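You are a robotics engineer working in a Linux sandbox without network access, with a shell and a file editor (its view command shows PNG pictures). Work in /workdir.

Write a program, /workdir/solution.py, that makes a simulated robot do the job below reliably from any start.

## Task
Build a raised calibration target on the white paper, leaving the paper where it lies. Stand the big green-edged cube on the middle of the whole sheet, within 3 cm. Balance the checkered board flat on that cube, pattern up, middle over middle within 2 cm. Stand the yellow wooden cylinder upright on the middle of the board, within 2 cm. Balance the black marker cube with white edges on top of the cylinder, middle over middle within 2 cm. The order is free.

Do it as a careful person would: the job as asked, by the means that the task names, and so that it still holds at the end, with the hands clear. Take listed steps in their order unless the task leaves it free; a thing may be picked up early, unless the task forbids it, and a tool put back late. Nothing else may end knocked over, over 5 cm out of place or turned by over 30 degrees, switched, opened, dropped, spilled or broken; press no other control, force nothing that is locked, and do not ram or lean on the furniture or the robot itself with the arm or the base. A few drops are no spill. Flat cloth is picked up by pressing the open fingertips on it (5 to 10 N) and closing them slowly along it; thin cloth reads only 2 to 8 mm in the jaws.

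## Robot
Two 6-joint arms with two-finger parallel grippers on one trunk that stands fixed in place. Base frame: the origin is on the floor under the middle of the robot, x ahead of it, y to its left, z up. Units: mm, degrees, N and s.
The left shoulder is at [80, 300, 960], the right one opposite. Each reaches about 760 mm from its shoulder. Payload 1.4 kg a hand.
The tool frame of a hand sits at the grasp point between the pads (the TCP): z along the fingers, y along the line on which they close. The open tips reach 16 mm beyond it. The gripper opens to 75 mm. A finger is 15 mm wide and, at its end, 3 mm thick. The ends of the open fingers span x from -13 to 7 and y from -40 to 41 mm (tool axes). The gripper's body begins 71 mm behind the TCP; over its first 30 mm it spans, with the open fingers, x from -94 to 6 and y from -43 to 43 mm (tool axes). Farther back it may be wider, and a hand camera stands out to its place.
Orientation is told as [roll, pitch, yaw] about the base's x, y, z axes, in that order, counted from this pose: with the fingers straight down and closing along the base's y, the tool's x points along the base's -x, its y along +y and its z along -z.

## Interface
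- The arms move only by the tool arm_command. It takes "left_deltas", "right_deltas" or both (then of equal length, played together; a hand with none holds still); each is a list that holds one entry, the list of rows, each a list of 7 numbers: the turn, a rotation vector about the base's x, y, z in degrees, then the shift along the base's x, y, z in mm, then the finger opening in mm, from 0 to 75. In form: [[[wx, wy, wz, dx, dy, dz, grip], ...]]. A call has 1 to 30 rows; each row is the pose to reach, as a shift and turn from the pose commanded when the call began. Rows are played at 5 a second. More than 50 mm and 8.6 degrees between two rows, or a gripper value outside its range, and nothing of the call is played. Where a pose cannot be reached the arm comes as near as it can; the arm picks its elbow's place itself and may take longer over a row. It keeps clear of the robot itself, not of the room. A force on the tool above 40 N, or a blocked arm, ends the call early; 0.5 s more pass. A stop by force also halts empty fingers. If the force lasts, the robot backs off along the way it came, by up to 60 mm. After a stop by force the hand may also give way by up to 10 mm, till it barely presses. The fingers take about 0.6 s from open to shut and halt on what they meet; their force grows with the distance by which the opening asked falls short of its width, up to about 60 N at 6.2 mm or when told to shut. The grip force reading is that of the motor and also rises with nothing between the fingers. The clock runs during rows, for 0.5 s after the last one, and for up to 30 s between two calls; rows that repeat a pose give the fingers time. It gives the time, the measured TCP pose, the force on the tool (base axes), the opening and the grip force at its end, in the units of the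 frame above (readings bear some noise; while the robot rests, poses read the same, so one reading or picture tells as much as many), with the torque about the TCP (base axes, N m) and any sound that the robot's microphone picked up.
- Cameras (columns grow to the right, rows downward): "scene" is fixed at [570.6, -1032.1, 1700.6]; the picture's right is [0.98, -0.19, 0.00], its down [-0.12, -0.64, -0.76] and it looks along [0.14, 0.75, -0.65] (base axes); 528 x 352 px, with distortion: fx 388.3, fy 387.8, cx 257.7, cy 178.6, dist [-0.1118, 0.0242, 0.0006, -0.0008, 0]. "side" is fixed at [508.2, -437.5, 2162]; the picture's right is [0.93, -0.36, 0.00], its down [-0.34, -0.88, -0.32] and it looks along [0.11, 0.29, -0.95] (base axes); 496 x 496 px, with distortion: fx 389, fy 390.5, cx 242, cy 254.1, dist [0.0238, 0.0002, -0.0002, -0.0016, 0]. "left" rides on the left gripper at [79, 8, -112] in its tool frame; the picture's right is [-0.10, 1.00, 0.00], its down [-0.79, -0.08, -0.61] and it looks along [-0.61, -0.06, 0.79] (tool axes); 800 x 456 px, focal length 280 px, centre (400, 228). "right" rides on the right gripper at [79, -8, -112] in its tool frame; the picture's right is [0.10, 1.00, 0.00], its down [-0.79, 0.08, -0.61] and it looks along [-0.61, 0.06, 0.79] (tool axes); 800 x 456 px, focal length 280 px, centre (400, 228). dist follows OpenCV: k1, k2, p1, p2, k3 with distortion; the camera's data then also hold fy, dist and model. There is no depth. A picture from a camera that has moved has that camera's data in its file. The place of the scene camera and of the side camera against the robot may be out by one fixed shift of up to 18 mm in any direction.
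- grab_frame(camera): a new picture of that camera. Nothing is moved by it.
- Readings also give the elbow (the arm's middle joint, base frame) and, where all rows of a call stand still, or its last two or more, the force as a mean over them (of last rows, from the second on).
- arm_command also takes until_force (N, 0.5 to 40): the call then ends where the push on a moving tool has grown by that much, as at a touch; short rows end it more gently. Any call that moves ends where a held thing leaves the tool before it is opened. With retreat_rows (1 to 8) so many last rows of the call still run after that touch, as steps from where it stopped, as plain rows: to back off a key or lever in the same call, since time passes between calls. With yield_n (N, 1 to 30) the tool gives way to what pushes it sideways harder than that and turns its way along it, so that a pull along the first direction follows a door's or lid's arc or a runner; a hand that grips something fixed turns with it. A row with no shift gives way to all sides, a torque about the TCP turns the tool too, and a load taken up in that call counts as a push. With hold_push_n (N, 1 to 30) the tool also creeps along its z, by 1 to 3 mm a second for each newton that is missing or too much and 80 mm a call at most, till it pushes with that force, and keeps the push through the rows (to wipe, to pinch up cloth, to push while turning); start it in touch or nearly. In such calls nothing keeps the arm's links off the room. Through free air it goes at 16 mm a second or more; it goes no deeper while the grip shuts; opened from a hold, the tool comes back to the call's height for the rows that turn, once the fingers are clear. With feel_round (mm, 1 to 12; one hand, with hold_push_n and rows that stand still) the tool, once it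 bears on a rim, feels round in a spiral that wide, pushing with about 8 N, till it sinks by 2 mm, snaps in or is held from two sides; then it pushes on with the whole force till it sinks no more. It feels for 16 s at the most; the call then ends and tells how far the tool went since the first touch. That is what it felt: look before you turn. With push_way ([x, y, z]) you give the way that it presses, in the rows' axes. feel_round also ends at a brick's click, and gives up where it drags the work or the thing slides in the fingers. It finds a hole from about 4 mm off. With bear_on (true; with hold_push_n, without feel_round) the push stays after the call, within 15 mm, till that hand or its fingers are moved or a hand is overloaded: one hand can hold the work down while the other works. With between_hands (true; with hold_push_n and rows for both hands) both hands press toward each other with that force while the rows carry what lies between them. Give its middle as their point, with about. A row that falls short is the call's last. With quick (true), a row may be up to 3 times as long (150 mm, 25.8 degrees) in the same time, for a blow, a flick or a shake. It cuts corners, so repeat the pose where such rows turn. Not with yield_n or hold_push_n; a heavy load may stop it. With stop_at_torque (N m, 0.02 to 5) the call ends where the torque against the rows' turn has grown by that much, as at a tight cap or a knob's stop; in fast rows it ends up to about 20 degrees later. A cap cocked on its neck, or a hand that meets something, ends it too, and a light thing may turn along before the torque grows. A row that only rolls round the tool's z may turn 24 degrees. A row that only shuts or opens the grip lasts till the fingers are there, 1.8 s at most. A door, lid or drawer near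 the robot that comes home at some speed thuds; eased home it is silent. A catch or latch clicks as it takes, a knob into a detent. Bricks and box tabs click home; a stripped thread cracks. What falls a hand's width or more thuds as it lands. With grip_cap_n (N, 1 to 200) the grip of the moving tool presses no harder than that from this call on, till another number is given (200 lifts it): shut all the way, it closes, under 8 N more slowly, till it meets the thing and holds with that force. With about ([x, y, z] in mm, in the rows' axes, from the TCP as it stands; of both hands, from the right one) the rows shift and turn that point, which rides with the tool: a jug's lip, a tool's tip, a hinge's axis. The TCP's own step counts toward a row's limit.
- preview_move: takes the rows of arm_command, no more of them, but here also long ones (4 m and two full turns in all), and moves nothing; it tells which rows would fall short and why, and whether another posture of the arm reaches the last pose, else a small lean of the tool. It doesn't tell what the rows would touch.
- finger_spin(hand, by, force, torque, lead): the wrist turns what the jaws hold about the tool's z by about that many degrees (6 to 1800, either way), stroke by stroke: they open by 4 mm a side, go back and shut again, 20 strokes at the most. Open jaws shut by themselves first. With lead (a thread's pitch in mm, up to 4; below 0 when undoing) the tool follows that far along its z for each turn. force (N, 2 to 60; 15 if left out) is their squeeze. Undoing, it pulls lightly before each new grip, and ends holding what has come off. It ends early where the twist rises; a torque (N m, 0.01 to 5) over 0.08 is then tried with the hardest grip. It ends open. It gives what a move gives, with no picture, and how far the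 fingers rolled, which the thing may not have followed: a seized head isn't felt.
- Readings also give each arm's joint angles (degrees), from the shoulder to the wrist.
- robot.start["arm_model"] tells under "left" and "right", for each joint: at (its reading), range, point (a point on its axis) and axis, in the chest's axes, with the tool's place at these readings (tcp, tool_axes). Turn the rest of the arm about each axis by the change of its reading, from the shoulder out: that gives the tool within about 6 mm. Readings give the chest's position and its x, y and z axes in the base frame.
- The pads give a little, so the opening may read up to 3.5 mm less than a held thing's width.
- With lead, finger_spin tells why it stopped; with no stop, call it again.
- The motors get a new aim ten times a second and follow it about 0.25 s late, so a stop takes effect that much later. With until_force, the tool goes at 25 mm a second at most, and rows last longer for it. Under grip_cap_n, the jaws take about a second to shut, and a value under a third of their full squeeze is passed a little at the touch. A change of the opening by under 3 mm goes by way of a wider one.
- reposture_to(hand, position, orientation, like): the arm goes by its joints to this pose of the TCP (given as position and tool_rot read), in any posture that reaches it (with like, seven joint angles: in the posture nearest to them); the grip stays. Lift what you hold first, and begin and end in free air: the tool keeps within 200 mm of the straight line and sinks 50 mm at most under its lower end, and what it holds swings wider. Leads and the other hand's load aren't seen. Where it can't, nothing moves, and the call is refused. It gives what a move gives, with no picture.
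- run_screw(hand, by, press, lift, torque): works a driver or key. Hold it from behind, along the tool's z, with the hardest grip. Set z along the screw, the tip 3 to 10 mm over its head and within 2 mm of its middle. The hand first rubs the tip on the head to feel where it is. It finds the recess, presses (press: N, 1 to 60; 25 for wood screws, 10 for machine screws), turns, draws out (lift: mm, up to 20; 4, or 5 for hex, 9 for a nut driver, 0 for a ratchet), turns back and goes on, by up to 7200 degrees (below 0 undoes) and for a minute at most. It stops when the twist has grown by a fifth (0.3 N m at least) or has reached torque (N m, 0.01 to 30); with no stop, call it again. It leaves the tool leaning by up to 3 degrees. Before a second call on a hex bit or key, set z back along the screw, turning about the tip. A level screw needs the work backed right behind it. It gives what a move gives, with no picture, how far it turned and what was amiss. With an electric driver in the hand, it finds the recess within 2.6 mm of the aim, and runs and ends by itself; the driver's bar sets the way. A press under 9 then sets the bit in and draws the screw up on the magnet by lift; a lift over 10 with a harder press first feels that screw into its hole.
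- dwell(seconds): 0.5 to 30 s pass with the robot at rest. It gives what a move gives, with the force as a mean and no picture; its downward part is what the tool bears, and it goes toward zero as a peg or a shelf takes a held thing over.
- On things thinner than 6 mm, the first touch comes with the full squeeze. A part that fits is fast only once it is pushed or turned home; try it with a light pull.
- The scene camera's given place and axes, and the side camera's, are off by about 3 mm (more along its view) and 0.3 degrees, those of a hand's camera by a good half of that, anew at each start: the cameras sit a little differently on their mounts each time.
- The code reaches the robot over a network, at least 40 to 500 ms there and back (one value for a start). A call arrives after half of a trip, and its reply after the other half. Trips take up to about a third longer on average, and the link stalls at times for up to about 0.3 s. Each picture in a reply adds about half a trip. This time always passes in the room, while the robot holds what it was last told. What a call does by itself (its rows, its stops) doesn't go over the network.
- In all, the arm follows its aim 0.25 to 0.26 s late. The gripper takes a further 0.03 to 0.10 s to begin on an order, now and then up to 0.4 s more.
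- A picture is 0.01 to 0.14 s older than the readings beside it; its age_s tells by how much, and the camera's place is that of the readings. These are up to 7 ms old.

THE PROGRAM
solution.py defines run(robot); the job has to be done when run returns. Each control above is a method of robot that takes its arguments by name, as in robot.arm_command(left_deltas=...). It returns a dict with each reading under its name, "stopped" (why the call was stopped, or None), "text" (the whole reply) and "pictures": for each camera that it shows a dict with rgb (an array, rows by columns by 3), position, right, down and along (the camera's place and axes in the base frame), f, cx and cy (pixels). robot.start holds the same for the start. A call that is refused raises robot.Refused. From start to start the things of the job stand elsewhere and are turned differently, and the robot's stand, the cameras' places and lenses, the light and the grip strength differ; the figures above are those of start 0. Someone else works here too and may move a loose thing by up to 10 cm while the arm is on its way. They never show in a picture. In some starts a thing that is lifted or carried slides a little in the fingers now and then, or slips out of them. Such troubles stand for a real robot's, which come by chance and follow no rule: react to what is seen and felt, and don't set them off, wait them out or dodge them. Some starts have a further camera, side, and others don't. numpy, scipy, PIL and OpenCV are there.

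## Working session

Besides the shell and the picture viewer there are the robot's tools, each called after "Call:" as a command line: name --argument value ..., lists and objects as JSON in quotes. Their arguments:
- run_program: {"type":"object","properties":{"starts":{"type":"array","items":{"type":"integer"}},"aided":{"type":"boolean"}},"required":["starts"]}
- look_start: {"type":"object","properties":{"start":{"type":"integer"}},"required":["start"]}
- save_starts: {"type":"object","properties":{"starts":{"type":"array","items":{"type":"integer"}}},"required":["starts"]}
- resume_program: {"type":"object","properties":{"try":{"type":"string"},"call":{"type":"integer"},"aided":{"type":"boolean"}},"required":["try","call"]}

Start 0 reads:
time_s: 0.0
left_position: [306.2, 302.2, 885.1]
left_tool_rot: [0.3, -0.2, 0.0]
left_ft_force: [-0.8, 1.0, -0.5]
left_ft_torque: [0.03, 0.0, 0.0]
left_gripper_width: 75.3
left_grip_force: 0.2
left_joint angles: [-0.3, 7.9, 0.0, 118.3, 53.6, 90.3, -0.3]
left_elbow: [116.0, 300.5, 1220.2]
right_position: [303.5, -299.0, 884.2]
right_tool_rot: [0.0, 0.5, 0.7]
right_ft_force: [-0.2, 0.3, 0.9]
right_ft_torque: [0.01, 0.02, -0.01]
right_gripper_width: 75.0
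right_grip_force: 0.2
right_joint angles: [0.3, 8.0, 0.0, 118.4, 54.1, 90.0, -0.4]
right_elbow: [114.7, -300.8, 1219.5]
chest position: [-0.0, 0.1, 960.0]
chest axes: [[1.0, 0.0, 0.0], [0.0, 1.0, 0.0], [0.0, 0.0, 1.0]]
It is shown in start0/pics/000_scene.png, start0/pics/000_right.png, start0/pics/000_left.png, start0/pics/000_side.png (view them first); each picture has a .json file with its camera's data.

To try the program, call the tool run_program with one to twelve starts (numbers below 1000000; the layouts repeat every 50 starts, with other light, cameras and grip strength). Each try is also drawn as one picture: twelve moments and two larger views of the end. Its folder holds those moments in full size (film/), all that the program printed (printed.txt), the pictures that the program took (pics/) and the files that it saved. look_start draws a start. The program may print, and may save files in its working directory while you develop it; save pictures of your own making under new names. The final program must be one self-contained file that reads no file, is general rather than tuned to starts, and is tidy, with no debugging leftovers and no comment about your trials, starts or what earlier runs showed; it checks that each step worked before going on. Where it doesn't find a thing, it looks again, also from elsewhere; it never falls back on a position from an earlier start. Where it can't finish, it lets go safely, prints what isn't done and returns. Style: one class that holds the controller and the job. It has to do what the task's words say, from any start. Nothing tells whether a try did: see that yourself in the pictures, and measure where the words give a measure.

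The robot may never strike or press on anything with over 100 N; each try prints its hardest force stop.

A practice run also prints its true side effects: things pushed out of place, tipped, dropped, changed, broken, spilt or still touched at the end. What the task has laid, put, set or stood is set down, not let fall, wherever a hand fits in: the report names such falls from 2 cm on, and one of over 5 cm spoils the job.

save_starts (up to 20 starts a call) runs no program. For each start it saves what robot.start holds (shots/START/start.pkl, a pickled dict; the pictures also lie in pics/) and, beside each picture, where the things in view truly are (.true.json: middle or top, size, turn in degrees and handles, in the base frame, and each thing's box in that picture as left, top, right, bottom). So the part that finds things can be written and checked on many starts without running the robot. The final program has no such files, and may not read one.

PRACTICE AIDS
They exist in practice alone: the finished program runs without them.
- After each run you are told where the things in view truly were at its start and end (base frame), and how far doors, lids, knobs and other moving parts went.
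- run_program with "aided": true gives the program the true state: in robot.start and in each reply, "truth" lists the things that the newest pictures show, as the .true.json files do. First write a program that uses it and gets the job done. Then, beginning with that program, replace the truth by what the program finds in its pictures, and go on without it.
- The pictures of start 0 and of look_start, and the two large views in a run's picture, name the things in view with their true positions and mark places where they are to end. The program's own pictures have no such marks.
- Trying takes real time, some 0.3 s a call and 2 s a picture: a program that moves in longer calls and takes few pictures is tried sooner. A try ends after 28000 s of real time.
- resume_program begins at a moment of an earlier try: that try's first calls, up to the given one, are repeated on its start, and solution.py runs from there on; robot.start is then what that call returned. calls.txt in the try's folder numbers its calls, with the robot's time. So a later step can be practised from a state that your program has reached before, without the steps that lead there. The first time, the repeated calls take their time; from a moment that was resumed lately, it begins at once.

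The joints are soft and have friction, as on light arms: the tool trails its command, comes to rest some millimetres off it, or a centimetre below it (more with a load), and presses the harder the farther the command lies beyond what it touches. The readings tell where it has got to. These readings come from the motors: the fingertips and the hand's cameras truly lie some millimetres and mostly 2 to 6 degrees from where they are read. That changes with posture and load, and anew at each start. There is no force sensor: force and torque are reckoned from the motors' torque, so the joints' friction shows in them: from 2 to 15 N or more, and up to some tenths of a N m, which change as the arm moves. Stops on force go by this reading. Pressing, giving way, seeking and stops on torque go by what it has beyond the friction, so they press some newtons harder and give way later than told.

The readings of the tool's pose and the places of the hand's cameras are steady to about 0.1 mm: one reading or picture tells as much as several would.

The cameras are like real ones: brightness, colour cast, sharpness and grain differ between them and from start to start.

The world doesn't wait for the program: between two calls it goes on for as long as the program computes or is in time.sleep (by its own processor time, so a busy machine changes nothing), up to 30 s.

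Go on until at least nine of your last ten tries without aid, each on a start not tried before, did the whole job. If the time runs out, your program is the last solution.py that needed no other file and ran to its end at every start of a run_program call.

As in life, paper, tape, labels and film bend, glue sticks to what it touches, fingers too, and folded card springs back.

```bash
cd /workdir; ls -laR . | head -50; cat start0/pics/*.json; nproc; free -g; python3 -c "import cv2,numpy,scipy;print(cv2.__version__,numpy.__version__,scipy.__version__)"
```

```text
.:
total 16
drwxr-xr-x  4 agent agent 4096 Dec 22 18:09 .
drwxr-xr-x 22 root  root  4096 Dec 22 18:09 ..
drwxr-xr-x  2 agent agent 4096 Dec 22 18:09 pics
drwxr-xr-x  3 agent agent 4096 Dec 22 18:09 start0

./pics:
total 8
drwxr-xr-x 2 agent agent 4096 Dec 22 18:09 .
drwxr-xr-x 4 agent agent 4096 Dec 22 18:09 ..

./start0:
total 12
drwxr-xr-x 3 agent agent 4096 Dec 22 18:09 .
drwxr-xr-x 4 agent agent 4096 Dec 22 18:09 ..
drwxr-xr-x 2 agent agent 4096 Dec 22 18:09 pics

./start0/pics:
total 1532
drwxr-xr-x 2 agent agent   4096 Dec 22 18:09 .
drwxr-xr-x 3 agent agent   4096 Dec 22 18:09 ..
-rw-r--r-- 1 agent agent    194 Jan  1  1970 000_left.json
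-rw-r--r-- 1 agent agent 427124 Jan  1  1970 000_left.png
-rw-r--r-- 1 agent agent    196 Jan  1  1970 000_right.json
-rw-r--r-- 1 agent agent 443361 Jan  1  1970 000_right.png
-rw-r--r-- 1 agent agent    276 Jan  1  1970 000_scene.json
-rw-r--r-- 1 agent agent 291258 Jan  1  1970 000_scene.png
-rw-r--r-- 1 agent agent    276 Jan  1  1970 000_side.json
-rw-r--r-- 1 agent agent 371317 Jan  1  1970 000_side.png
{"position": [227.0, 309.9, 997.4], "right": [0.0976, 0.9952, 0.006], "down": [0.784, -0.0806, 0.6156], "along": [0.6131, -0.0554, -0.7881], "f": 279.7, "cx": 400.0, "cy": 228.0, "age_s": 0.027}{"position": [225.4, -307.9, 997.7], "right": [-0.1103, 0.9939, 0.0016], "down": [0.7904, 0.0866, 0.6065], "along": [0.6026, 0.0682, -0.7951], "f": 279.7, "cx": 400.0, "cy": 228.0, "age_s": 0.018}{"position": [570.6, -1032.1, 1700.6], "right": [0.9825, -0.1861, 0.0], "down": [-0.1207, -0.637, -0.7614], "along": [0.1417, 0.7481, -0.6483], "f": 388.3, "cx": 257.7, "cy": 178.6, "fy": 387.8, "dist": [-0.1118, 0.0242, 0.0006, -0.0008, 0], "model": "radial", "age_s": 0.067}{"position": [508.2, -437.5, 2162.0], "right": [0.9321, -0.3622, 0.0], "down": [-0.3437, -0.8845, -0.3156], "along": [0.1143, 0.2942, -0.9489], "f": 389.0, "cx": 242.0, "cy": 254.1, "fy": 390.5, "dist": [0.0238, 0.0002, -0.0002, -0.0016, 0], "model": "radial", "age_s": 0.087}2
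               total        used        free      shared  buff/cache   available
Mem:               3           0           3           0           0           3
Swap:              0           0           0
4.12.0 2.3.5 1.16.1
```

View /workdir/start0/pics/000_scene.png

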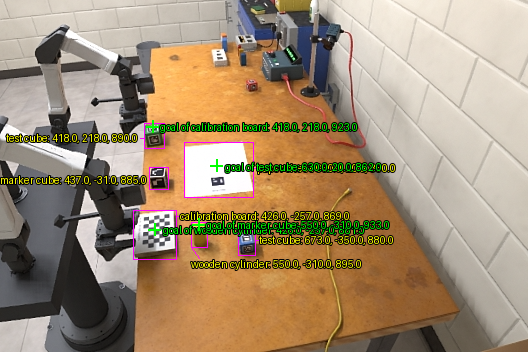

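View /workdir/start0/pics/000_right.png

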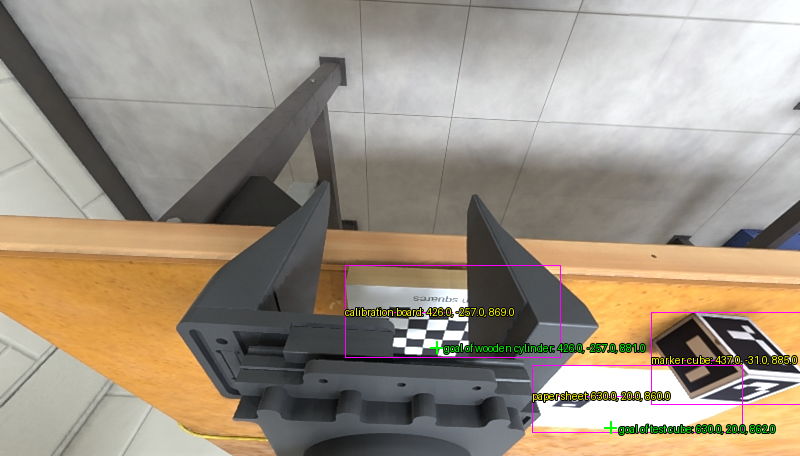

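View /workdir/start0/pics/000_left.png

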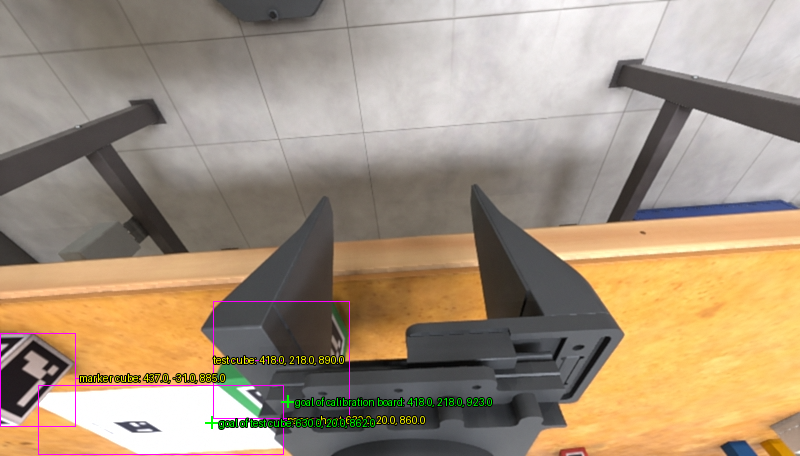

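View /workdir/start0/pics/000_side.png

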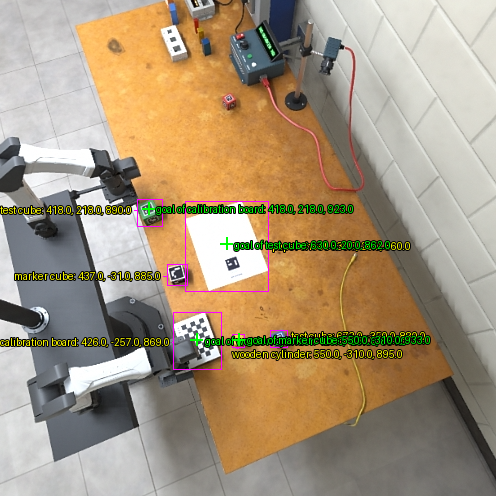

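Call:
save_starts --starts '[0,1,2,3,4,5,6,7,8,9,10,11,12,13,14,15,16,17,18,19]'

```text
shots/0: start.pkl, pics/000_scene.true.json, pics/000_right.true.json, pics/000_left.true.json, pics/000_side.true.json
shots/1: start.pkl, pics/000_scene.true.json, pics/000_right.true.json, pics/000_left.true.json, pics/000_side.true.json
shots/2: start.pkl, pics/000_scene.true.json, pics/000_right.true.json, pics/000_left.true.json, pics/000_side.true.json
shots/3: start.pkl, pics/000_scene.true.json, pics/000_right.true.json, pics/000_left.true.json, pics/000_side.true.json
shots/4: start.pkl, pics/000_scene.true.json, pics/000_right.true.json, pics/000_left.true.json, pics/000_side.true.json
shots/5: start.pkl, pics/000_scene.true.json, pics/000_right.true.json, pics/000_left.true.json, pics/000_side.true.json
shots/6: start.pkl, pics/000_scene.true.json, pics/000_right.true.json, pics/000_left.true.json, pics/000_side.true.json
shots/7: start.pkl, pics/000_scene.true.json, pics/000_right.true.json, pics/000_left.true.json, pics/000_side.true.json
shots/8: start.pkl, pics/000_scene.true.json, pics/000_right.true.json, pics/000_left.true.json, pics/000_side.true.json
shots/9: start.pkl, pics/000_scene.true.json, pics/000_right.true.json, pics/000_left.true.json, pics/000_side.true.json
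shots/10: start.pkl, pics/000_scene.true.json, pics/000_right.true.json, pics/000_left.true.json, pics/000_side.true.json
shots/11: start.pkl, pics/000_scene.true.json, pics/000_right.true.json, pics/000_left.true.json, pics/000_side.true.json
shots/12: start.pkl, pics/000_scene.true.json, pics/000_right.true.json, pics/000_left.true.json, pics/000_side.true.json
shots/13: start.pkl, pics/000_scene.true.json, pics/000_right.true.json, pics/000_left.true.json, pics/000_side.true.json
shots/14: start.pkl, pics/000_scene.true.json, pics/000_right.true.json, pics/000_left.true.json, pics/000_side.true.json
shots/15: start.pkl, pics/000_scene.true.json, pics/000_right.true.json, pics/000_left.true.json, pics/000_side.true.json
shots/16: start.pkl, pics/000_scene.true.json, pics/000_right.true.json, pics/000_left.true.json, pics/000_side.true.json
shots/17: start.pkl, pics/000_scene.true.json, pics/000_right.true.json, pics/000_left.true.json, pics/000_side.true.json
shots/18: start.pkl, pics/000_scene.true.json, pics/000_right.true.json, pics/000_left.true.json, pics/000_side.true.json
shots/19: start.pkl, pics/000_scene.true.json, pics/000_right.true.json, pics/000_left.true.json, pics/000_side.true.json
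```

```bash
cd /workdir; ls -R shots/0; cat shots/0/pics/000_scene.true.json; python3 -c "
import pickle
s=pickle.load(open('shots/0/start.pkl','rb'))
for k,v in s.items():
    if k=='pictures':
        for c,p in v.items(): print(c,{a:(b if a!='rgb' else b.shape) for a,b in p.items()})
    else: print(k,repr(v))
"
```

```text
shots/0:
pics
start.pkl

shots/0/pics:
000_left.json
000_left.png
000_left.true.json
000_right.json
000_right.png
000_right.true.json
000_scene.json
000_scene.png
000_scene.true.json
000_side.json
000_side.png
000_side.true.json
{"time_s": 0.0, "things": [{"name": "test cube", "centre": [418.0, 218.0, 890.0], "size": [60.0, 60.0, 60.0], "yaw": 4.0, "tilt": 0, "foot_top_z": [860.0, 920.0], "box": [144, 123, 164, 148]}, {"name": "workbench top", "top": [764.0, -30.0, 860.0], "size": [1160.0, 720.0], "yaw": -90.0}, {"name": "calibration board", "centre": [426.0, -257.0, 869.0], "size": [150.0, 110.0, 18.0], "yaw": -90.0, "tilt": 0, "foot_top_z": [860.0, 878.0], "box": [133, 210, 176, 259]}, {"name": "wooden cylinder", "centre": [550.0, -310.0, 895.0], "size": [36.0, 36.0, 70.0], "yaw": -117.0, "tilt": 0, "foot_top_z": [860.0, 930.0], "box": [191, 222, 207, 247]}, {"name": "marker cube", "centre": [437.0, -31.0, 885.0], "size": [50.0, 50.0, 50.0], "yaw": -5.0, "tilt": 0, "foot_top_z": [860.0, 910.0], "box": [149, 167, 168, 189]}, {"name": "test cube", "centre": [673.0, -350.0, 880.0], "size": [40.0, 40.0, 40.0], "yaw": -90.0, "tilt": 0, "foot_top_z": [860.0, 900.0], "box": [238, 231, 255, 255]}, {"name": "paper sheet", "centre": [630.0, 20.0, 860.0], "corners": [[743.0, 156.0, 861.0], [527.0, 163.0, 860.0], [517.0, -116.0, 861.0], [733.0, -123.0, 860.0]], "top_z": 861.0, "own_corners": [[527.0, 163.0, 860.0], [517.0, -116.0, 861.0], [733.0, -123.0, 860.0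], [743.0, 156.0, 861.0]], "lies_open": 1.0, "box": [184, 142, 253, 197]}]}stopped None
text 'time_s: 0.0\nleft_position: [306.2, 302.2, 885.1]\nleft_tool_rot: [0.3, -0.2, 0.0]\nleft_ft_force: [-0.8, 1.0, -0.5]\nleft_ft_torque: [0.03, 0.0, 0.0]\nleft_gripper_width: 75.3\nleft_grip_force: 0.2\nleft_joint angles: [-0.3, 7.9, 0.0, 118.3, 53.6, 90.3, -0.3]\nleft_elbow: [116.0, 300.5, 1220.2]\nright_position: [303.5, -299.0, 884.2]\nright_tool_rot: [0.0, 0.5, 0.7]\nright_ft_force: [-0.2, 0.3, 0.9]\nright_ft_torque: [0.01, 0.02, -0.01]\nright_gripper_width: 75.0\nright_grip_force: 0.2\nright_joint angles: [0.3, 8.0, 0.0, 118.4, 54.1, 90.0, -0.4]\nright_elbow: [114.7, -300.8, 1219.5]\nchest position: [-0.0, 0.1, 960.0]\nchest axes: [[1.0, 0.0, 0.0], [0.0, 1.0, 0.0], [0.0, 0.0, 1.0]]'
time_s 0.0
left_position [306.2, 302.2, 885.1]
left_tool_rot [0.3, -0.2, 0.0]
left_ft_force [-0.8, 1.0, -0.5]
left_ft_torque [0.03, 0.0, 0.0]
left_gripper_width 75.3
left_grip_force 0.2
left_joint angles [-0.3, 7.9, 0.0, 118.3, 53.6, 90.3, -0.3]
left_elbow [116.0, 300.5, 1220.2]
right_position [303.5, -299.0, 884.2]
right_tool_rot [0.0, 0.5, 0.7]
right_ft_force [-0.2, 0.3, 0.9]
right_ft_torque [0.01, 0.02, -0.01]
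right_gripper_width 75.0
right_grip_force 0.2
right_joint angles [0.3, 8.0, 0.0, 118.4, 54.1, 90.0, -0.4]
right_elbow [114.7, -300.8, 1219.5]
chest position [-0.0, 0.1, 960.0]
chest axes [[1.0, 0.0, 0.0], [0.0, 1.0, 0.0], [0.0, 0.0, 1.0]]
scene {'position': array([  570.6, -1032.1,  1700.6]), 'right': array([ 0.9825, -0.1861,  0.    ]), 'down': array([-0.1207, -0.637 , -0.7614]), 'along': array([ 0.1417,  0.7481, -0.6483]), 'f': 388.3, 'cx': 257.7, 'cy': 178.6, 'fy': 387.8, 'dist': array([-0.1118,  0.0242,  0.0006, -0.0008,  0.    ]), 'model': 'radial', 'age_s': 0.067, 'rgb': (352, 528, 3)}
right {'position': array([ 225.4, -307.9,  997.7]), 'right': array([-0.1103,  0.9939,  0.0016]), 'down': array([0.7904, 0.0866, 0.6065]), 'along': array([ 0.6026,  0.0682, -0.7951]), 'f': 279.7, 'cx': 400.0, 'cy': 228.0, 'age_s': 0.018, 'rgb': (456, 800, 3)}
left {'position': array([227. , 309.9, 997.4]), 'right': array([0.0976, 0.9952, 0.006 ]), 'down': array([ 0.784 , -0.0806,  0.6156]), 'along': array([ 0.6131, -0.0554, -0.7881]), 'f': 279.7, 'cx': 400.0, 'cy': 228.0, 'age_s': 0.027, 'rgb': (456, 800, 3)}
side {'position': array([ 508.2, -437.5, 2162. ]), 'right': array([ 0.9321, -0.3622,  0.    ]), 'down': array([-0.3437, -0.8845, -0.3156]), 'along': array([ 0.1143,  0.2942, -0.9489]), 'f': 389.0, 'cx': 242.0, 'cy': 254.1, 'fy': 390.5, 'dist': array([ 0.0238,  0.0002, -0.0002, -0.0016,  0.    ]), 'model': 'radial', 'age_s': 0.087, 'rgb': (496, 496, 3)}
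arm_model {'left': {'at': [-0.28, 7.88, 0.0, 118.29, 53.64, 90.29, -0.3], 'range': [[-148.0, 173.0], [-88.0, 118.0], [0.0, 0.0], [2.0, 175.0], [-88.0, 88.0], [2.0, 178.0], [-118.0, 118.0]], 'point': [[60.0, 300.0, -40.9], [80.0, 300.1, 0.0], [80.0, 300.1, 0.0], [116.2, 300.2, 261.5], [349.4, 301.4, 165.4], [389.1, 301.6, 91.5], [349.8, 301.6, 56.1]], 'axis': [[0.0, 0.0, -1.0], [-0.0049, 1.0, 0.0], [0.0, 0.0, 0.0], [-0.0049, 1.0, 0.0], [-0.0049, 1.0, 0.0], [1.0, 0.0049, 0.0034], [-0.0034, -0.0051, 1.0]], 'slides': [False, False, False, False, False, False, False], 'tcp': [306.2, 302.3, -75.1], 'tool_axes': [[-1.0, 0.0003, -0.0034], [0.0003, 1.0, 0.0051], [0.0034, 0.0051, -1.0]]}, 'right': {'at': [0.3, 8.03, 0.0, 118.39, 54.07, 89.97, -0.44], 'range': [[-148.0, 173.0], [-88.0, 118.0], [0.0, 0.0], [2.0, 175.0], [-88.0, 88.0], [2.0, 178.0], [-118.0, 118.0]], 'point': [[60.0, -300.0, -40.9], [80.0, -299.9, 0.0], [80.0, -299.9, 0.0], [116.9, -299.7, 261.4], [349.6, -298.5, 164.2], [388.5, -298.3, 89.9], [348.7, -298.5, 54.9]], 'axis': [[0.0, 0.0, 1.0], [-0.0053, 1.0, 0.0], [0.0, 0.0, 0.0], [-0.0053, 1.0, 0.0], [-0.0053, 1.0, 0.0], [-1.0, -0.0053, 0.0086], [-0.0086, 0.0006, -1.0]], 'slides': [False, False, False, False, False, False, False], 'tcp': [303.6, -299.0, -75.7], 'tool_axes': [[-0.9999, -0.013, 0.0086], [-0.013, 0.9999, 0.0007], [-0.0086, 0.0006, -1.0]]}}
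```

Call:
save_starts --starts '[20,21,22,23,24,25,26,27,28,29]'

```text
shots/20: start.pkl, pics/000_scene.true.json, pics/000_right.true.json, pics/000_left.true.json, pics/000_side.true.json
shots/21: start.pkl, pics/000_scene.true.json, pics/000_right.true.json, pics/000_left.true.json, pics/000_side.true.json
shots/22: start.pkl, pics/000_scene.true.json, pics/000_right.true.json, pics/000_left.true.json, pics/000_side.true.json
shots/23: start.pkl, pics/000_scene.true.json, pics/000_right.true.json, pics/000_left.true.json, pics/000_side.true.json
shots/24: start.pkl, pics/000_scene.true.json, pics/000_right.true.json, pics/000_left.true.json, pics/000_side.true.json
shots/25: start.pkl, pics/000_scene.true.json, pics/000_right.true.json, pics/000_left.true.json, pics/000_side.true.json
shots/26: start.pkl, pics/000_scene.true.json, pics/000_right.true.json, pics/000_left.true.json, pics/000_side.true.json
shots/27: start.pkl, pics/000_scene.true.json, pics/000_right.true.json, pics/000_left.true.json, pics/000_side.true.json
shots/28: start.pkl, pics/000_scene.true.json, pics/000_right.true.json, pics/000_left.true.json, pics/000_side.true.json
shots/29: start.pkl, pics/000_scene.true.json, pics/000_right.true.json, pics/000_left.true.json, pics/000_side.true.json
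```

```bash
cd /workdir; cat > summ.py <<'E'
import json,pickle,glob,os
for i in range(30):
    s=pickle.load(open(f'shots/{i}/start.pkl','rb'))
    th={}
    for f in glob.glob(f'shots/{i}/pics/*.true.json'):
        for t in json.load(open(f))['things']:
            th[(t['name'],str(t.get('size')),str(t.get('centre')))]=t
    print(i,list(s['pictures']),s['left_position'],s['right_position'],s['chest position'],s['pictures']['scene']['position'],s['pictures']['scene']['rgb'].shape,s['pictures']['scene']['f'])
    for t in th.values():
        print('    ',t['name'],t.get('centre',t.get('top')),t.get('size'),t.get('yaw'),t.get('corners','') )
E
python3 summ.py
```

```text
0 ['scene', 'right', 'left', 'side'] [306.2, 302.2, 885.1] [303.5, -299.0, 884.2] [-0.0, 0.1, 960.0] [  570.6 -1032.1  1700.6] (352, 528, 3) 388.3
     test cube [418.0, 218.0, 890.0] [60.0, 60.0, 60.0] 4.0 
     workbench top [764.0, -30.0, 860.0] [1160.0, 720.0] -90.0 
     calibration board [426.0, -257.0, 869.0] [150.0, 110.0, 18.0] -90.0 
     wooden cylinder [550.0, -310.0, 895.0] [36.0, 36.0, 70.0] -117.0 
     marker cube [437.0, -31.0, 885.0] [50.0, 50.0, 50.0] -5.0 
     test cube [673.0, -350.0, 880.0] [40.0, 40.0, 40.0] -90.0 
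     paper sheet [630.0, 20.0, 860.0] None None [[743.0, 156.0, 861.0], [527.0, 163.0, 860.0], [517.0, -116.0, 861.0], [733.0, -123.0, 860.0]]
1 ['scene', 'right', 'left', 'side'] [398.4, 299.3, 886.8] [397.7, -299.7, 885.5] [0.0, -0.0, 959.9] [ 932.4  761.9 1799.1] (352, 528, 3) 403.5
     test cube [600.0, 204.0, 890.0] [60.0, 60.0, 60.0] 48.0 
     workbench top [764.0, -80.0, 860.0] [1160.0, 720.0] -90.0 
     calibration board [481.0, -282.0, 869.0] [150.0, 110.0, 18.0] -90.0 
     wooden cylinder [666.0, -239.0, 895.0] [36.0, 36.0, 70.0] 23.0 
     marker cube [413.0, 80.0, 885.0] [50.0, 50.0, 50.0] -168.0 
     test cube [664.0, -400.0, 880.0] [40.0, 40.0, 40.0] -90.0 
     paper sheet [630.0, -30.0, 860.0] None None [[743.0, 106.0, 861.0], [527.0, 113.0, 860.0], [517.0, -166.0, 861.0], [733.0, -173.0, 860.0]]
2 ['scene', 'right', 'left', 'side'] [334.0, 529.1, 888.9] [399.1, -299.9, 886.1] [-0.0, -0.0, 959.8] [1327.1  598.9 1804.4] (352, 528, 3) 373.1
     test cube [483.0, 290.0, 890.0] [60.0, 60.0, 60.0] 101.0 
     workbench top [764.0, -30.0, 860.0] [1160.0, 720.0] -90.0 
     calibration board [481.0, -319.0, 869.0] [150.0, 110.0, 18.0] -90.0 
     wooden cylinder [653.0, -178.0, 895.0] [36.0, 36.0, 70.0] 151.0 
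     marker cube [479.0, 11.0, 885.0] [50.0, 50.0, 50.0] -169.0 
     test cube [667.0, -350.0, 880.0] [40.0, 40.0, 40.0] -90.0 
     paper sheet [630.0, 20.0, 860.0] None None [[743.0, 156.0, 861.0], [527.0, 163.0, 860.0], [517.0, -116.0, 861.0], [733.0, -123.0, 860.0]]
3 ['scene', 'right', 'left', 'side'] [398.6, 299.5, 886.9] [399.9, -299.7, 885.4] [0.0, 0.0, 960.0] [1246.8 -868.5 1648.4] (352, 528, 3) 279.3
     test cube [530.0, 232.0, 890.0] [60.0, 60.0, 60.0] -151.0 
     workbench top [764.0, -30.0, 860.0] [1160.0, 720.0] -90.0 
     calibration board [494.0, -307.0, 869.0] [150.0, 110.0, 18.0] -90.0 
     wooden cylinder [593.0, -169.0, 895.0] [36.0, 36.0, 70.0] 71.0 
     marker cube [446.0, -8.0, 885.0] [50.0, 50.0, 50.0] -11.0 
     test cube [658.0, -350.0, 880.0] [40.0, 40.0, 40.0] -90.0 
     paper sheet [630.0, 20.0, 860.0] None None [[743.0, 156.0, 861.0], [527.0, 163.0, 860.0], [517.0, -116.0, 861.0], [733.0, -123.0, 860.0]]
4 ['scene', 'right', 'left', 'side'] [394.0, 299.7, 891.9] [306.2, -298.3, 884.6] [0.1, -0.0, 960.0] [1024.4 -873.4 2262. ] (352, 528, 3) 331.9
     test cube [530.0, 264.0, 890.0] [60.0, 60.0, 60.0] -136.0 
     workbench top [764.0, -30.0, 860.0] [1160.0, 720.0] -90.0 
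     calibration board [440.0, -312.0, 869.0] [150.0, 110.0, 18.0] -90.0 
     wooden cylinder [629.0, -268.0, 895.0] [36.0, 36.0, 70.0] 130.0 
     marker cube [480.0, -4.0, 885.0] [50.0, 50.0, 50.0] 137.0 
     test cube [661.0, -350.0, 880.0] [40.0, 40.0, 40.0] -90.0 
     paper sheet [630.0, 20.0, 860.0] None None [[743.0, 156.0, 861.0], [527.0, 163.0, 860.0], [517.0, -116.0, 861.0], [733.0, -123.0, 860.0]]
5 ['scene', 'right', 'left', 'side'] [397.9, 300.9, 886.7] [394.6, -302.5, 885.7] [-0.0, -0.0, 960.0] [ 639.5  631.9 1960.5] (352, 528, 3) 346.0
     test cube [500.0, 190.0, 890.0] [60.0, 60.0, 60.0] 19.0 
     workbench top [714.0, -80.0, 860.0] [1160.0, 720.0] -90.0 
     calibration board [387.0, -173.0, 869.0] [150.0, 110.0, 18.0] -90.0 
     wooden cylinder [757.0, -225.0, 895.0] [36.0, 36.0, 70.0] 161.0 
     marker cube [398.0, 104.0, 885.0] [50.0, 50.0, 50.0] 91.0 
     test cube [664.0, -425.0, 880.0] [40.0, 40.0, 40.0] -90.0 
     paper sheet [580.0, -30.0, 860.0] None None [[693.0, 106.0, 861.0], [477.0, 113.0, 860.0], [467.0, -166.0, 861.0], [683.0, -173.0, 860.0]]
6 ['scene', 'right', 'left', 'side'] [399.2, 301.2, 884.0] [305.2, -301.0, 883.8] [0.1, -0.1, 960.0] [ 241.5 -801.2 1837.3] (352, 528, 3) 361.8
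     test cube [528.0, 220.0, 890.0] [60.0, 60.0, 60.0] -108.0 
     workbench top [764.0, -80.0, 860.0] [1160.0, 720.0] -90.0 
     calibration board [444.0, -370.0, 869.0] [150.0, 110.0, 18.0] -90.0 
     wooden cylinder [561.0, -341.0, 895.0] [36.0, 36.0, 70.0] -126.0 
     marker cube [414.0, 159.0, 885.0] [50.0, 50.0, 50.0] -23.0 
     test cube [670.0, -400.0, 880.0] [40.0, 40.0, 40.0] -90.0 
     paper sheet [630.0, -30.0, 860.0] None None [[743.0, 106.0, 861.0], [527.0, 113.0, 860.0], [517.0, -166.0, 861.0], [733.0, -173.0, 860.0]]
7 ['scene', 'right', 'left', 'side'] [397.7, 302.7, 884.7] [399.3, -303.0, 884.5] [-0.1, -0.1, 960.0] [ 1344.7 -1158.9  1767.9] (352, 528, 3) 436.8
     test cube [558.0, 283.0, 890.0] [60.0, 60.0, 60.0] -120.0 
     workbench top [864.0, 70.0, 860.0] [1160.0, 720.0] -90.0 
     calibration board [583.0, -249.0, 869.0] [150.0, 110.0, 18.0] -90.0 
     wooden cylinder [737.0, -51.0, 895.0] [36.0, 36.0, 70.0] -26.0 
     marker cube [566.0, 170.0, 885.0] [50.0, 50.0, 50.0] -40.0 
     test cube [775.0, -250.0, 880.0] [40.0, 40.0, 40.0] -90.0 
     paper sheet [730.0, 120.0, 860.0] None None [[843.0, 256.0, 861.0], [627.0, 263.0, 860.0], [617.0, -16.0, 861.0], [833.0, -23.0, 860.0]]
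8 ['scene', 'right', 'left', 'side'] [397.9, 297.8, 886.3] [398.1, -299.1, 885.5] [-0.1, 0.1, 960.0] [1253.1 -894.7 1604.1] (352, 528, 3) 286.4
     test cube [537.0, 206.0, 890.0] [60.0, 60.0, 60.0] 47.0 
     workbench top [764.0, -30.0, 860.0] [1160.0, 720.0] -90.0 
     calibration board [488.0, -312.0, 869.0] [150.0, 110.0, 18.0] -90.0 
     wooden cylinder [717.0, -167.0, 895.0] [36.0, 36.0, 70.0] 101.0 
     marker cube [447.0, 18.0, 885.0] [50.0, 50.0, 50.0] 40.0 
     test cube [684.0, -350.0, 880.0] [40.0, 40.0, 40.0] -90.0 
     paper sheet [630.0, 20.0, 860.0] None None [[743.0, 156.0, 861.0], [527.0, 163.0, 860.0], [517.0, -116.0, 861.0], [733.0, -123.0, 860.0]]
9 ['scene', 'right', 'left', 'side'] [397.1, 302.1, 885.5] [306.8, -297.8, 884.5] [-0.0, 0.0, 959.8] [1290.8  714.2 1723.2] (352, 528, 3) 378.2
     test cube [585.0, 303.0, 890.0] [60.0, 60.0, 60.0] 84.0 
     workbench top [764.0, -30.0, 860.0] [1160.0, 720.0] -90.0 
     calibration board [420.0, -353.0, 869.0] [150.0, 110.0, 18.0] -90.0 
     wooden cylinder [549.0, -250.0, 895.0] [36.0, 36.0, 70.0] 114.0 
     marker cube [403.0, -25.0, 885.0] [50.0, 50.0, 50.0] -78.0 
     test cube [667.0, -350.0, 880.0] [40.0, 40.0, 40.0] -90.0 
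     paper sheet [630.0, 20.0, 860.0] None None [[743.0, 156.0, 861.0], [527.0, 163.0, 860.0], [517.0, -116.0, 861.0], [733.0, -123.0, 860.0]]
10 ['scene', 'right', 'left', 'side'] [341.3, 521.7, 885.7] [398.6, -299.5, 885.3] [0.0, 0.2, 959.9] [1176.5 -723.8 1869.8] (352, 528, 3) 253.2
     test cube [433.0, 304.0, 890.0] [60.0, 60.0, 60.0] 52.0 
     workbench top [714.0, -80.0, 860.0] [1160.0, 720.0] -90.0 
     calibration board [499.0, -292.0, 869.0] [150.0, 110.0, 18.0] -90.0 
     wooden cylinder [739.0, -200.0, 895.0] [36.0, 36.0, 70.0] 17.0 
     marker cube [405.0, -62.0, 885.0] [50.0, 50.0, 50.0] 69.0 
     test cube [637.0, -400.0, 880.0] [40.0, 40.0, 40.0] -90.0 
     paper sheet [580.0, -30.0, 860.0] None None [[693.0, 106.0, 861.0], [477.0, 113.0, 860.0], [467.0, -166.0, 861.0], [683.0, -173.0, 860.0]]
11 ['scene', 'right', 'left', 'side'] [399.4, 300.0, 886.8] [398.2, -299.8, 885.3] [-0.1, -0.0, 959.9] [ 684.1 -727.2 1954.3] (352, 528, 3) 347.7
     test cube [597.0, 205.0, 890.0] [60.0, 60.0, 60.0] -65.0 
     workbench top [764.0, -30.0, 860.0] [1160.0, 720.0] -90.0 
     calibration board [614.0, -288.0, 869.0] [150.0, 110.0, 18.0] -90.0 
     wooden cylinder [657.0, -149.0, 895.0] [36.0, 36.0, 70.0] -86.0 
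     marker cube [436.0, 105.0, 885.0] [50.0, 50.0, 50.0] 154.0 
     test cube [714.0, -373.0, 880.0] [40.0, 40.0, 40.0] -90.0 
     paper sheet [630.0, 20.0, 860.0] None None [[743.0, 156.0, 861.0], [527.0, 163.0, 860.0], [517.0, -116.0, 861.0], [733.0, -123.0, 860.0]]
12 ['scene', 'right', 'left', 'side'] [307.0, 298.6, 885.1] [307.9, -299.8, 884.8] [-0.0, -0.1, 960.0] [ 861.7 -951.  2260. ] (352, 528, 3) 369.1
     test cube [455.0, 260.0, 890.0] [60.0, 60.0, 60.0] -130.0 
     workbench top [764.0, -30.0, 860.0] [1160.0, 720.0] -90.0 
     calibration board [442.0, -366.0, 869.0] [150.0, 110.0, 18.0] -90.0 
     wooden cylinder [685.0, -256.0, 895.0] [36.0, 36.0, 70.0] 73.0 
     marker cube [476.0, -1.0, 885.0] [50.0, 50.0, 50.0] 171.0 
     test cube [666.0, -350.0, 880.0] [40.0, 40.0, 40.0] -90.0 
     paper sheet [630.0, 20.0, 860.0] None None [[743.0, 156.0, 861.0], [527.0, 163.0, 860.0], [517.0, -116.0, 861.0], [733.0, -123.0, 860.0]]
13 ['scene', 'right', 'left', 'side'] [306.6, 298.9, 884.7] [306.2, -299.7, 884.3] [0.0, -0.1, 960.0] [ -88.2 -667.2 1796.7] (352, 528, 3) 357.2
     test cube [410.0, 228.0, 890.0] [60.0, 60.0, 60.0] -1.0 
     workbench top [714.0, -80.0, 860.0] [1160.0, 720.0] -90.0 
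     calibration board [455.0, -342.0, 869.0] [150.0, 110.0, 18.0] -90.0 
     wooden cylinder [613.0, -256.0, 895.0] [36.0, 36.0, 70.0] 70.0 
     marker cube [426.0, 92.0, 885.0] [50.0, 50.0, 50.0] 81.0 
     test cube [622.0, -400.0, 880.0] [40.0, 40.0, 40.0] -90.0 
     paper sheet [580.0, -30.0, 860.0] None None [[693.0, 106.0, 861.0], [477.0, 113.0, 860.0], [467.0, -166.0, 861.0], [683.0, -173.0, 860.0]]
14 ['scene', 'right', 'left', 'side'] [325.3, 539.3, 888.8] [397.7, -302.6, 885.3] [-0.2, -0.1, 960.0] [ 338.1  799.4 1787.4] (352, 528, 3) 331.1
     test cube [521.0, 372.0, 890.0] [60.0, 60.0, 60.0] 11.0 
     workbench top [764.0, -30.0, 860.0] [1160.0, 720.0] -90.0 
     calibration board [543.0, -305.0, 869.0] [150.0, 110.0, 18.0] -90.0 
     wooden cylinder [619.0, -175.0, 895.0] [36.0, 36.0, 70.0] 162.0 
     marker cube [408.0, -23.0, 885.0] [50.0, 50.0, 50.0] -84.0 
     test cube [676.0, -350.0, 880.0] [40.0, 40.0, 40.0] -90.0 
     paper sheet [630.0, 20.0, 860.0] None None [[743.0, 156.0, 861.0], [527.0, 163.0, 860.0], [517.0, -116.0, 861.0], [733.0, -123.0, 860.0]]
15 ['scene', 'right', 'left', 'side'] [330.6, 532.8, 888.4] [398.1, -299.5, 885.4] [0.2, 0.0, 960.2] [  60.1 -728.1 2253.6] (352, 528, 3) 436.8
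     test cube [488.0, 375.0, 890.0] [60.0, 60.0, 60.0] -99.0 
     workbench top [764.0, -30.0, 860.0] [1160.0, 720.0] -90.0 
     calibration board [499.0, -348.0, 869.0] [150.0, 110.0, 18.0] -90.0 
     wooden cylinder [690.0, -227.0, 895.0] [36.0, 36.0, 70.0] -162.0 
     marker cube [426.0, 20.0, 885.0] [50.0, 50.0, 50.0] -64.0 
     test cube [679.0, -350.0, 880.0] [40.0, 40.0, 40.0] -90.0 
     paper sheet [630.0, 20.0, 860.0] None None [[743.0, 156.0, 861.0], [527.0, 163.0, 860.0], [517.0, -116.0, 861.0], [733.0, -123.0, 860.0]]
16 ['scene', 'right', 'left', 'side'] [351.1, 507.8, 887.0] [306.4, -298.0, 884.4] [-0.1, 0.1, 959.8] [  79.7  662.1 1801.1] (352, 528, 3) 325.5
     test cube [420.0, 271.0, 890.0] [60.0, 60.0, 60.0] -160.0 
     workbench top [764.0, -130.0, 860.0] [1160.0, 720.0] -90.0 
     calibration board [457.0, -248.0, 869.0] [150.0, 110.0, 18.0] -90.0 
     wooden cylinder [659.0, -289.0, 895.0] [36.0, 36.0, 70.0] -144.0 
     marker cube [487.0, 16.0, 885.0] [50.0, 50.0, 50.0] -14.0 
     test cube [654.0, -450.0, 880.0] [40.0, 40.0, 40.0] -90.0 
     paper sheet [630.0, -80.0, 860.0] None None [[743.0, 56.0, 861.0], [527.0, 63.0, 860.0], [517.0, -216.0, 861.0], [733.0, -223.0, 860.0]]
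17 ['scene', 'right', 'left', 'side'] [372.4, 476.6, 889.6] [395.3, -302.2, 886.2] [0.0, -0.0, 960.1] [-140.4 -572.8 2308.2] (352, 528, 3) 436.4
     test cube [416.0, 254.0, 890.0] [60.0, 60.0, 60.0] -96.0 
     workbench top [764.0, -130.0, 860.0] [1160.0, 720.0] -90.0 
     calibration board [442.0, -420.0, 869.0] [150.0, 110.0, 18.0] -90.0 
     wooden cylinder [642.0, -393.0, 895.0] [36.0, 36.0, 70.0] 48.0 
     marker cube [456.0, -1.0, 885.0] [50.0, 50.0, 50.0] 83.0 
     test cube [660.0, -450.0, 880.0] [40.0, 40.0, 40.0] -90.0 
     paper sheet [630.0, -80.0, 860.0] None None [[743.0, 56.0, 861.0], [527.0, 63.0, 860.0], [517.0, -216.0, 861.0], [733.0, -223.0, 860.0]]
18 ['scene', 'right', 'left', 'side'] [356.9, 500.4, 895.1] [397.3, -299.7, 885.5] [0.1, -0.1, 959.9] [ 944.8 -925.6 1872.7] (352, 528, 3) 267.5
     test cube [505.0, 274.0, 890.0] [60.0, 60.0, 60.0] -136.0 
     workbench top [764.0, -130.0, 860.0] [1160.0, 720.0] -90.0 
     calibration board [535.0, -358.0, 869.0] [150.0, 110.0, 18.0] -90.0 
     wooden cylinder [678.0, -298.0, 895.0] [36.0, 36.0, 70.0] -160.0 
     marker cube [483.0, -31.0, 885.0] [50.0, 50.0, 50.0] -150.0 
     test cube [675.0, -450.0, 880.0] [40.0, 40.0, 40.0] -90.0 
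     paper sheet [630.0, -80.0, 860.0] None None [[743.0, 56.0, 861.0], [527.0, 63.0, 860.0], [517.0, -216.0, 861.0], [733.0, -223.0, 860.0]]
19 ['scene', 'right', 'left', 'side'] [398.3, 302.8, 885.3] [396.5, -300.5, 884.3] [0.2, 0.0, 960.2] [ 976.4 -887.6 1942.1] (352, 528, 3) 278.1
     test cube [530.0, 237.0, 890.0] [60.0, 60.0, 60.0] -105.0 
     workbench top [864.0, -130.0, 860.0] [1160.0, 720.0] -90.0 
     calibration board [556.0, -188.0, 869.0] [150.0, 110.0, 18.0] -90.0 
     wooden cylinder [751.0, -283.0, 895.0] [36.0, 36.0, 70.0] 127.0 
     marker cube [505.0, 42.0, 885.0] [50.0, 50.0, 50.0] 110.0 
     paper sheet [730.0, -80.0, 860.0] None None [[843.0, 56.0, 861.0], [627.0, 63.0, 860.0], [617.0, -216.0, 861.0], [833.0, -223.0, 860.0]]
     test cube [784.0, -450.0, 880.0] [40.0, 40.0, 40.0] -90.0 
20 ['scene', 'right', 'left', 'side'] [307.4, 300.3, 886.7] [398.2, -302.2, 885.3] [-0.0, -0.1, 959.9] [ 442.   929.5 1774.2] (352, 528, 3) 331.5
     test cube [461.0, 276.0, 890.0] [60.0, 60.0, 60.0] -122.0 
     workbench top [764.0, 20.0, 860.0] [1160.0, 720.0] -90.0 
     calibration board [426.0, -136.0, 869.0] [150.0, 110.0, 18.0] -90.0 
     wooden cylinder [607.0, -226.0, 895.0] [36.0, 36.0, 70.0] 10.0 
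     marker cube [425.0, 90.0, 885.0] [50.0, 50.0, 50.0] -29.0 
     test cube [674.0, -300.0, 880.0] [40.0, 40.0, 40.0] -90.0 
     paper sheet [630.0, 70.0, 860.0] None None [[743.0, 206.0, 861.0], [527.0, 213.0, 860.0], [517.0, -66.0, 861.0], [733.0, -73.0, 860.0]]
21 ['scene', 'right', 'left', 'side'] [306.1, 556.5, 888.4] [307.3, -300.3, 884.5] [0.1, -0.1, 960.1] [ 516.6  847.4 1834.1] (352, 528, 3) 436.8
     test cube [523.0, 291.0, 890.0] [60.0, 60.0, 60.0] 73.0 
     workbench top [714.0, 20.0, 860.0] [1160.0, 720.0] -90.0 
     calibration board [404.0, -242.0, 869.0] [150.0, 110.0, 18.0] -90.0 
     wooden cylinder [711.0, -119.0, 895.0] [36.0, 36.0, 70.0] 15.0 
     marker cube [394.0, 195.0, 885.0] [50.0, 50.0, 50.0] 13.0 
     test cube [622.0, -300.0, 880.0] [40.0, 40.0, 40.0] -90.0 
22 ['scene', 'right', 'left', 'side'] [397.3, 300.3, 884.8] [306.3, -302.2, 884.5] [-0.1, 0.1, 960.0] [1048.5 -905.1 1620.7] (352, 528, 3) 295.2
     test cube [416.0, 301.0, 890.0] [60.0, 60.0, 60.0] 93.0 
     workbench top [764.0, 70.0, 860.0] [1160.0, 720.0] -90.0 
     calibration board [434.0, -265.0, 869.0] [150.0, 110.0, 18.0] -90.0 
     wooden cylinder [633.0, -149.0, 895.0] [36.0, 36.0, 70.0] 125.0 
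     marker cube [419.0, 109.0, 885.0] [50.0, 50.0, 50.0] -7.0 
     paper sheet [630.0, 120.0, 860.0] None None [[743.0, 256.0, 861.0], [527.0, 263.0, 860.0], [517.0, -16.0, 861.0], [733.0, -23.0, 860.0]]
     test cube [646.0, -250.0, 880.0] [40.0, 40.0, 40.0] -90.0 
23 ['scene', 'right', 'left', 'side'] [398.1, 300.7, 884.7] [303.7, -300.1, 884.1] [-0.0, -0.1, 960.0] [ 928.1 -928.7 1755.9] (352, 528, 3) 282.7
     test cube [525.0, 258.0, 890.0] [60.0, 60.0, 60.0] 123.0 
     workbench top [764.0, -30.0, 860.0] [1160.0, 720.0] -90.0 
     calibration board [452.0, -330.0, 869.0] [150.0, 110.0, 18.0] -90.0 
     wooden cylinder [591.0, -295.0, 895.0] [36.0, 36.0, 70.0] -68.0 
     marker cube [426.0, 172.0, 885.0] [50.0, 50.0, 50.0] -117.0 
     test cube [651.0, -350.0, 880.0] [40.0, 40.0, 40.0] -90.0 
     paper sheet [630.0, 20.0, 860.0] None None [[743.0, 156.0, 861.0], [527.0, 163.0, 860.0], [517.0, -116.0, 861.0], [733.0, -123.0, 860.0]]
24 ['scene', 'right', 'left', 'side'] [305.7, 299.4, 884.3] [306.3, -299.6, 884.2] [-0.1, 0.3, 960.0] [ 778.  -922.4 1867.9] (352, 528, 3) 299.3
     test cube [475.0, 255.0, 890.0] [60.0, 60.0, 60.0] -145.0 
     workbench top [764.0, -80.0, 860.0] [1160.0, 720.0] -90.0 
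     calibration board [433.0, -255.0, 869.0] [150.0, 110.0, 18.0] -90.0 
     wooden cylinder [548.0, -234.0, 895.0] [36.0, 36.0, 70.0] -130.0 
     marker cube [457.0, 19.0, 885.0] [50.0, 50.0, 50.0] -42.0 
     test cube [655.0, -400.0, 880.0] [40.0, 40.0, 40.0] -90.0 
     paper sheet [630.0, -30.0, 860.0] None None [[743.0, 106.0, 861.0], [527.0, 113.0, 860.0], [517.0, -166.0, 861.0], [733.0, -173.0, 860.0]]
25 ['scene', 'right', 'left', 'side'] [311.1, 552.3, 888.8] [397.7, -302.6, 885.3] [-0.2, -0.2, 959.9] [ 554.8  838.6 1845.9] (352, 528, 3) 334.6
     test cube [621.0, 370.0, 890.0] [60.0, 60.0, 60.0] 129.0 
     workbench top [764.0, 20.0, 860.0] [1160.0, 720.0] -90.0 
     calibration board [536.0, -250.0, 869.0] [150.0, 110.0, 18.0] -90.0 
     wooden cylinder [588.0, -130.0, 895.0] [36.0, 36.0, 70.0] -107.0 
     marker cube [463.0, 26.0, 885.0] [50.0, 50.0, 50.0] 2.0 
     test cube [687.0, -300.0, 880.0] [40.0, 40.0, 40.0] -90.0 
     paper sheet [630.0, 70.0, 860.0] None None [[743.0, 206.0, 861.0], [527.0, 213.0, 860.0], [517.0, -66.0, 861.0], [733.0, -73.0, 860.0]]
26 ['scene', 'right', 'left', 'side'] [395.3, 301.9, 890.5] [398.5, -299.6, 885.5] [0.1, -0.2, 960.1] [ 242.6  504.2 1929.1] (352, 528, 3) 296.2
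     test cube [544.0, 170.0, 890.0] [60.0, 60.0, 60.0] -6.0 
     workbench top [714.0, -80.0, 860.0] [1160.0, 720.0] -90.0 
     calibration board [385.0, -162.0, 869.0] [150.0, 110.0, 18.0] -90.0 
     wooden cylinder [647.0, -223.0, 895.0] [36.0, 36.0, 70.0] -114.0 
     marker cube [430.0, 36.0, 885.0] [50.0, 50.0, 50.0] 18.0 
     test cube [616.0, -400.0, 880.0] [40.0, 40.0, 40.0] -90.0 
     paper sheet [580.0, -30.0, 860.0] None None [[693.0, 106.0, 861.0], [477.0, 113.0, 860.0], [467.0, -166.0, 861.0], [683.0, -173.0, 860.0]]
27 ['scene', 'right', 'left', 'side'] [398.3, 298.5, 886.5] [399.1, -302.7, 885.8] [-0.0, -0.1, 960.0] [ 884.5 -737.2 1907.6] (352, 528, 3) 284.7
     test cube [549.0, 258.0, 890.0] [60.0, 60.0, 60.0] -64.0 
     workbench top [764.0, 20.0, 860.0] [1160.0, 720.0] -90.0 
     calibration board [511.0, -257.0, 869.0] [150.0, 110.0, 18.0] -90.0 
     wooden cylinder [608.0, -123.0, 895.0] [36.0, 36.0, 70.0] 56.0 
     marker cube [454.0, 145.0, 885.0] [50.0, 50.0, 50.0] 147.0 
     test cube [680.0, -300.0, 880.0] [40.0, 40.0, 40.0] -90.0 
     paper sheet [630.0, 70.0, 860.0] None None [[743.0, 206.0, 861.0], [527.0, 213.0, 860.0], [517.0, -66.0, 861.0], [733.0, -73.0, 860.0]]
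28 ['scene', 'right', 'left', 'side'] [397.6, 300.6, 884.9] [399.7, -299.9, 885.3] [0.0, 0.0, 960.1] [1367.   702.9 1663.9] (352, 528, 3) 368.7
     test cube [560.0, 233.0, 890.0] [60.0, 60.0, 60.0] 152.0 
     workbench top [764.0, -30.0, 860.0] [1160.0, 720.0] -90.0 
     calibration board [529.0, -249.0, 869.0] [150.0, 110.0, 18.0] -90.0 
     wooden cylinder [642.0, -265.0, 895.0] [36.0, 36.0, 70.0] -12.0 
     marker cube [481.0, 86.0, 885.0] [50.0, 50.0, 50.0] 106.0 
     test cube [649.0, -350.0, 880.0] [40.0, 40.0, 40.0] -90.0 
     paper sheet [630.0, 20.0, 860.0] None None [[743.0, 156.0, 861.0], [527.0, 163.0, 860.0], [517.0, -116.0, 861.0], [733.0, -123.0, 860.0]]
29 ['scene', 'right', 'left', 'side'] [303.1, 298.2, 890.4] [398.1, -299.8, 885.6] [0.0, 0.1, 959.9] [ 576.8 -979.3 1766.2] (352, 528, 3) 380.7
     test cube [436.0, 236.0, 890.0] [60.0, 60.0, 60.0] 179.0 
     workbench top [764.0, -30.0, 860.0] [1160.0, 720.0] -90.0 
     calibration board [560.0, -252.0, 869.0] [150.0, 110.0, 18.0] -90.0 
     wooden cylinder [670.0, -204.0, 895.0] [36.0, 36.0, 70.0] -118.0 
     marker cube [474.0, 139.0, 885.0] [50.0, 50.0, 50.0] -115.0 
     test cube [677.0, -350.0, 880.0] [40.0, 40.0, 40.0] -90.0 
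     paper sheet [630.0, 20.0, 860.0] None None [[743.0, 156.0, 861.0], [527.0, 163.0, 860.0], [517.0, -116.0, 861.0], [733.0, -123.0, 860.0]]
```

```bash
cd /workdir; mkdir -p v; python3 -c "
import pickle,cv2,numpy as np
for k in range(3):
  ims=[]
  for i in range(k*9,k*9+9):
    s=pickle.load(open(f'shots/{i}/start.pkl','rb'))
    im=s['pictures']['scene']['rgb'][:,:,::-1].copy()
    im=cv2.resize(im,(600,400))
    cv2.putText(im,str(i),(5,20),0,0.7,(0,0,255),2)
    ims.append(im)
  cv2.imwrite(f'v/sc{k}.png',np.vstack([np.hstack(ims[j*3:j*3+3]) for j in range(3)]))
"
```

```text
(no output)
```

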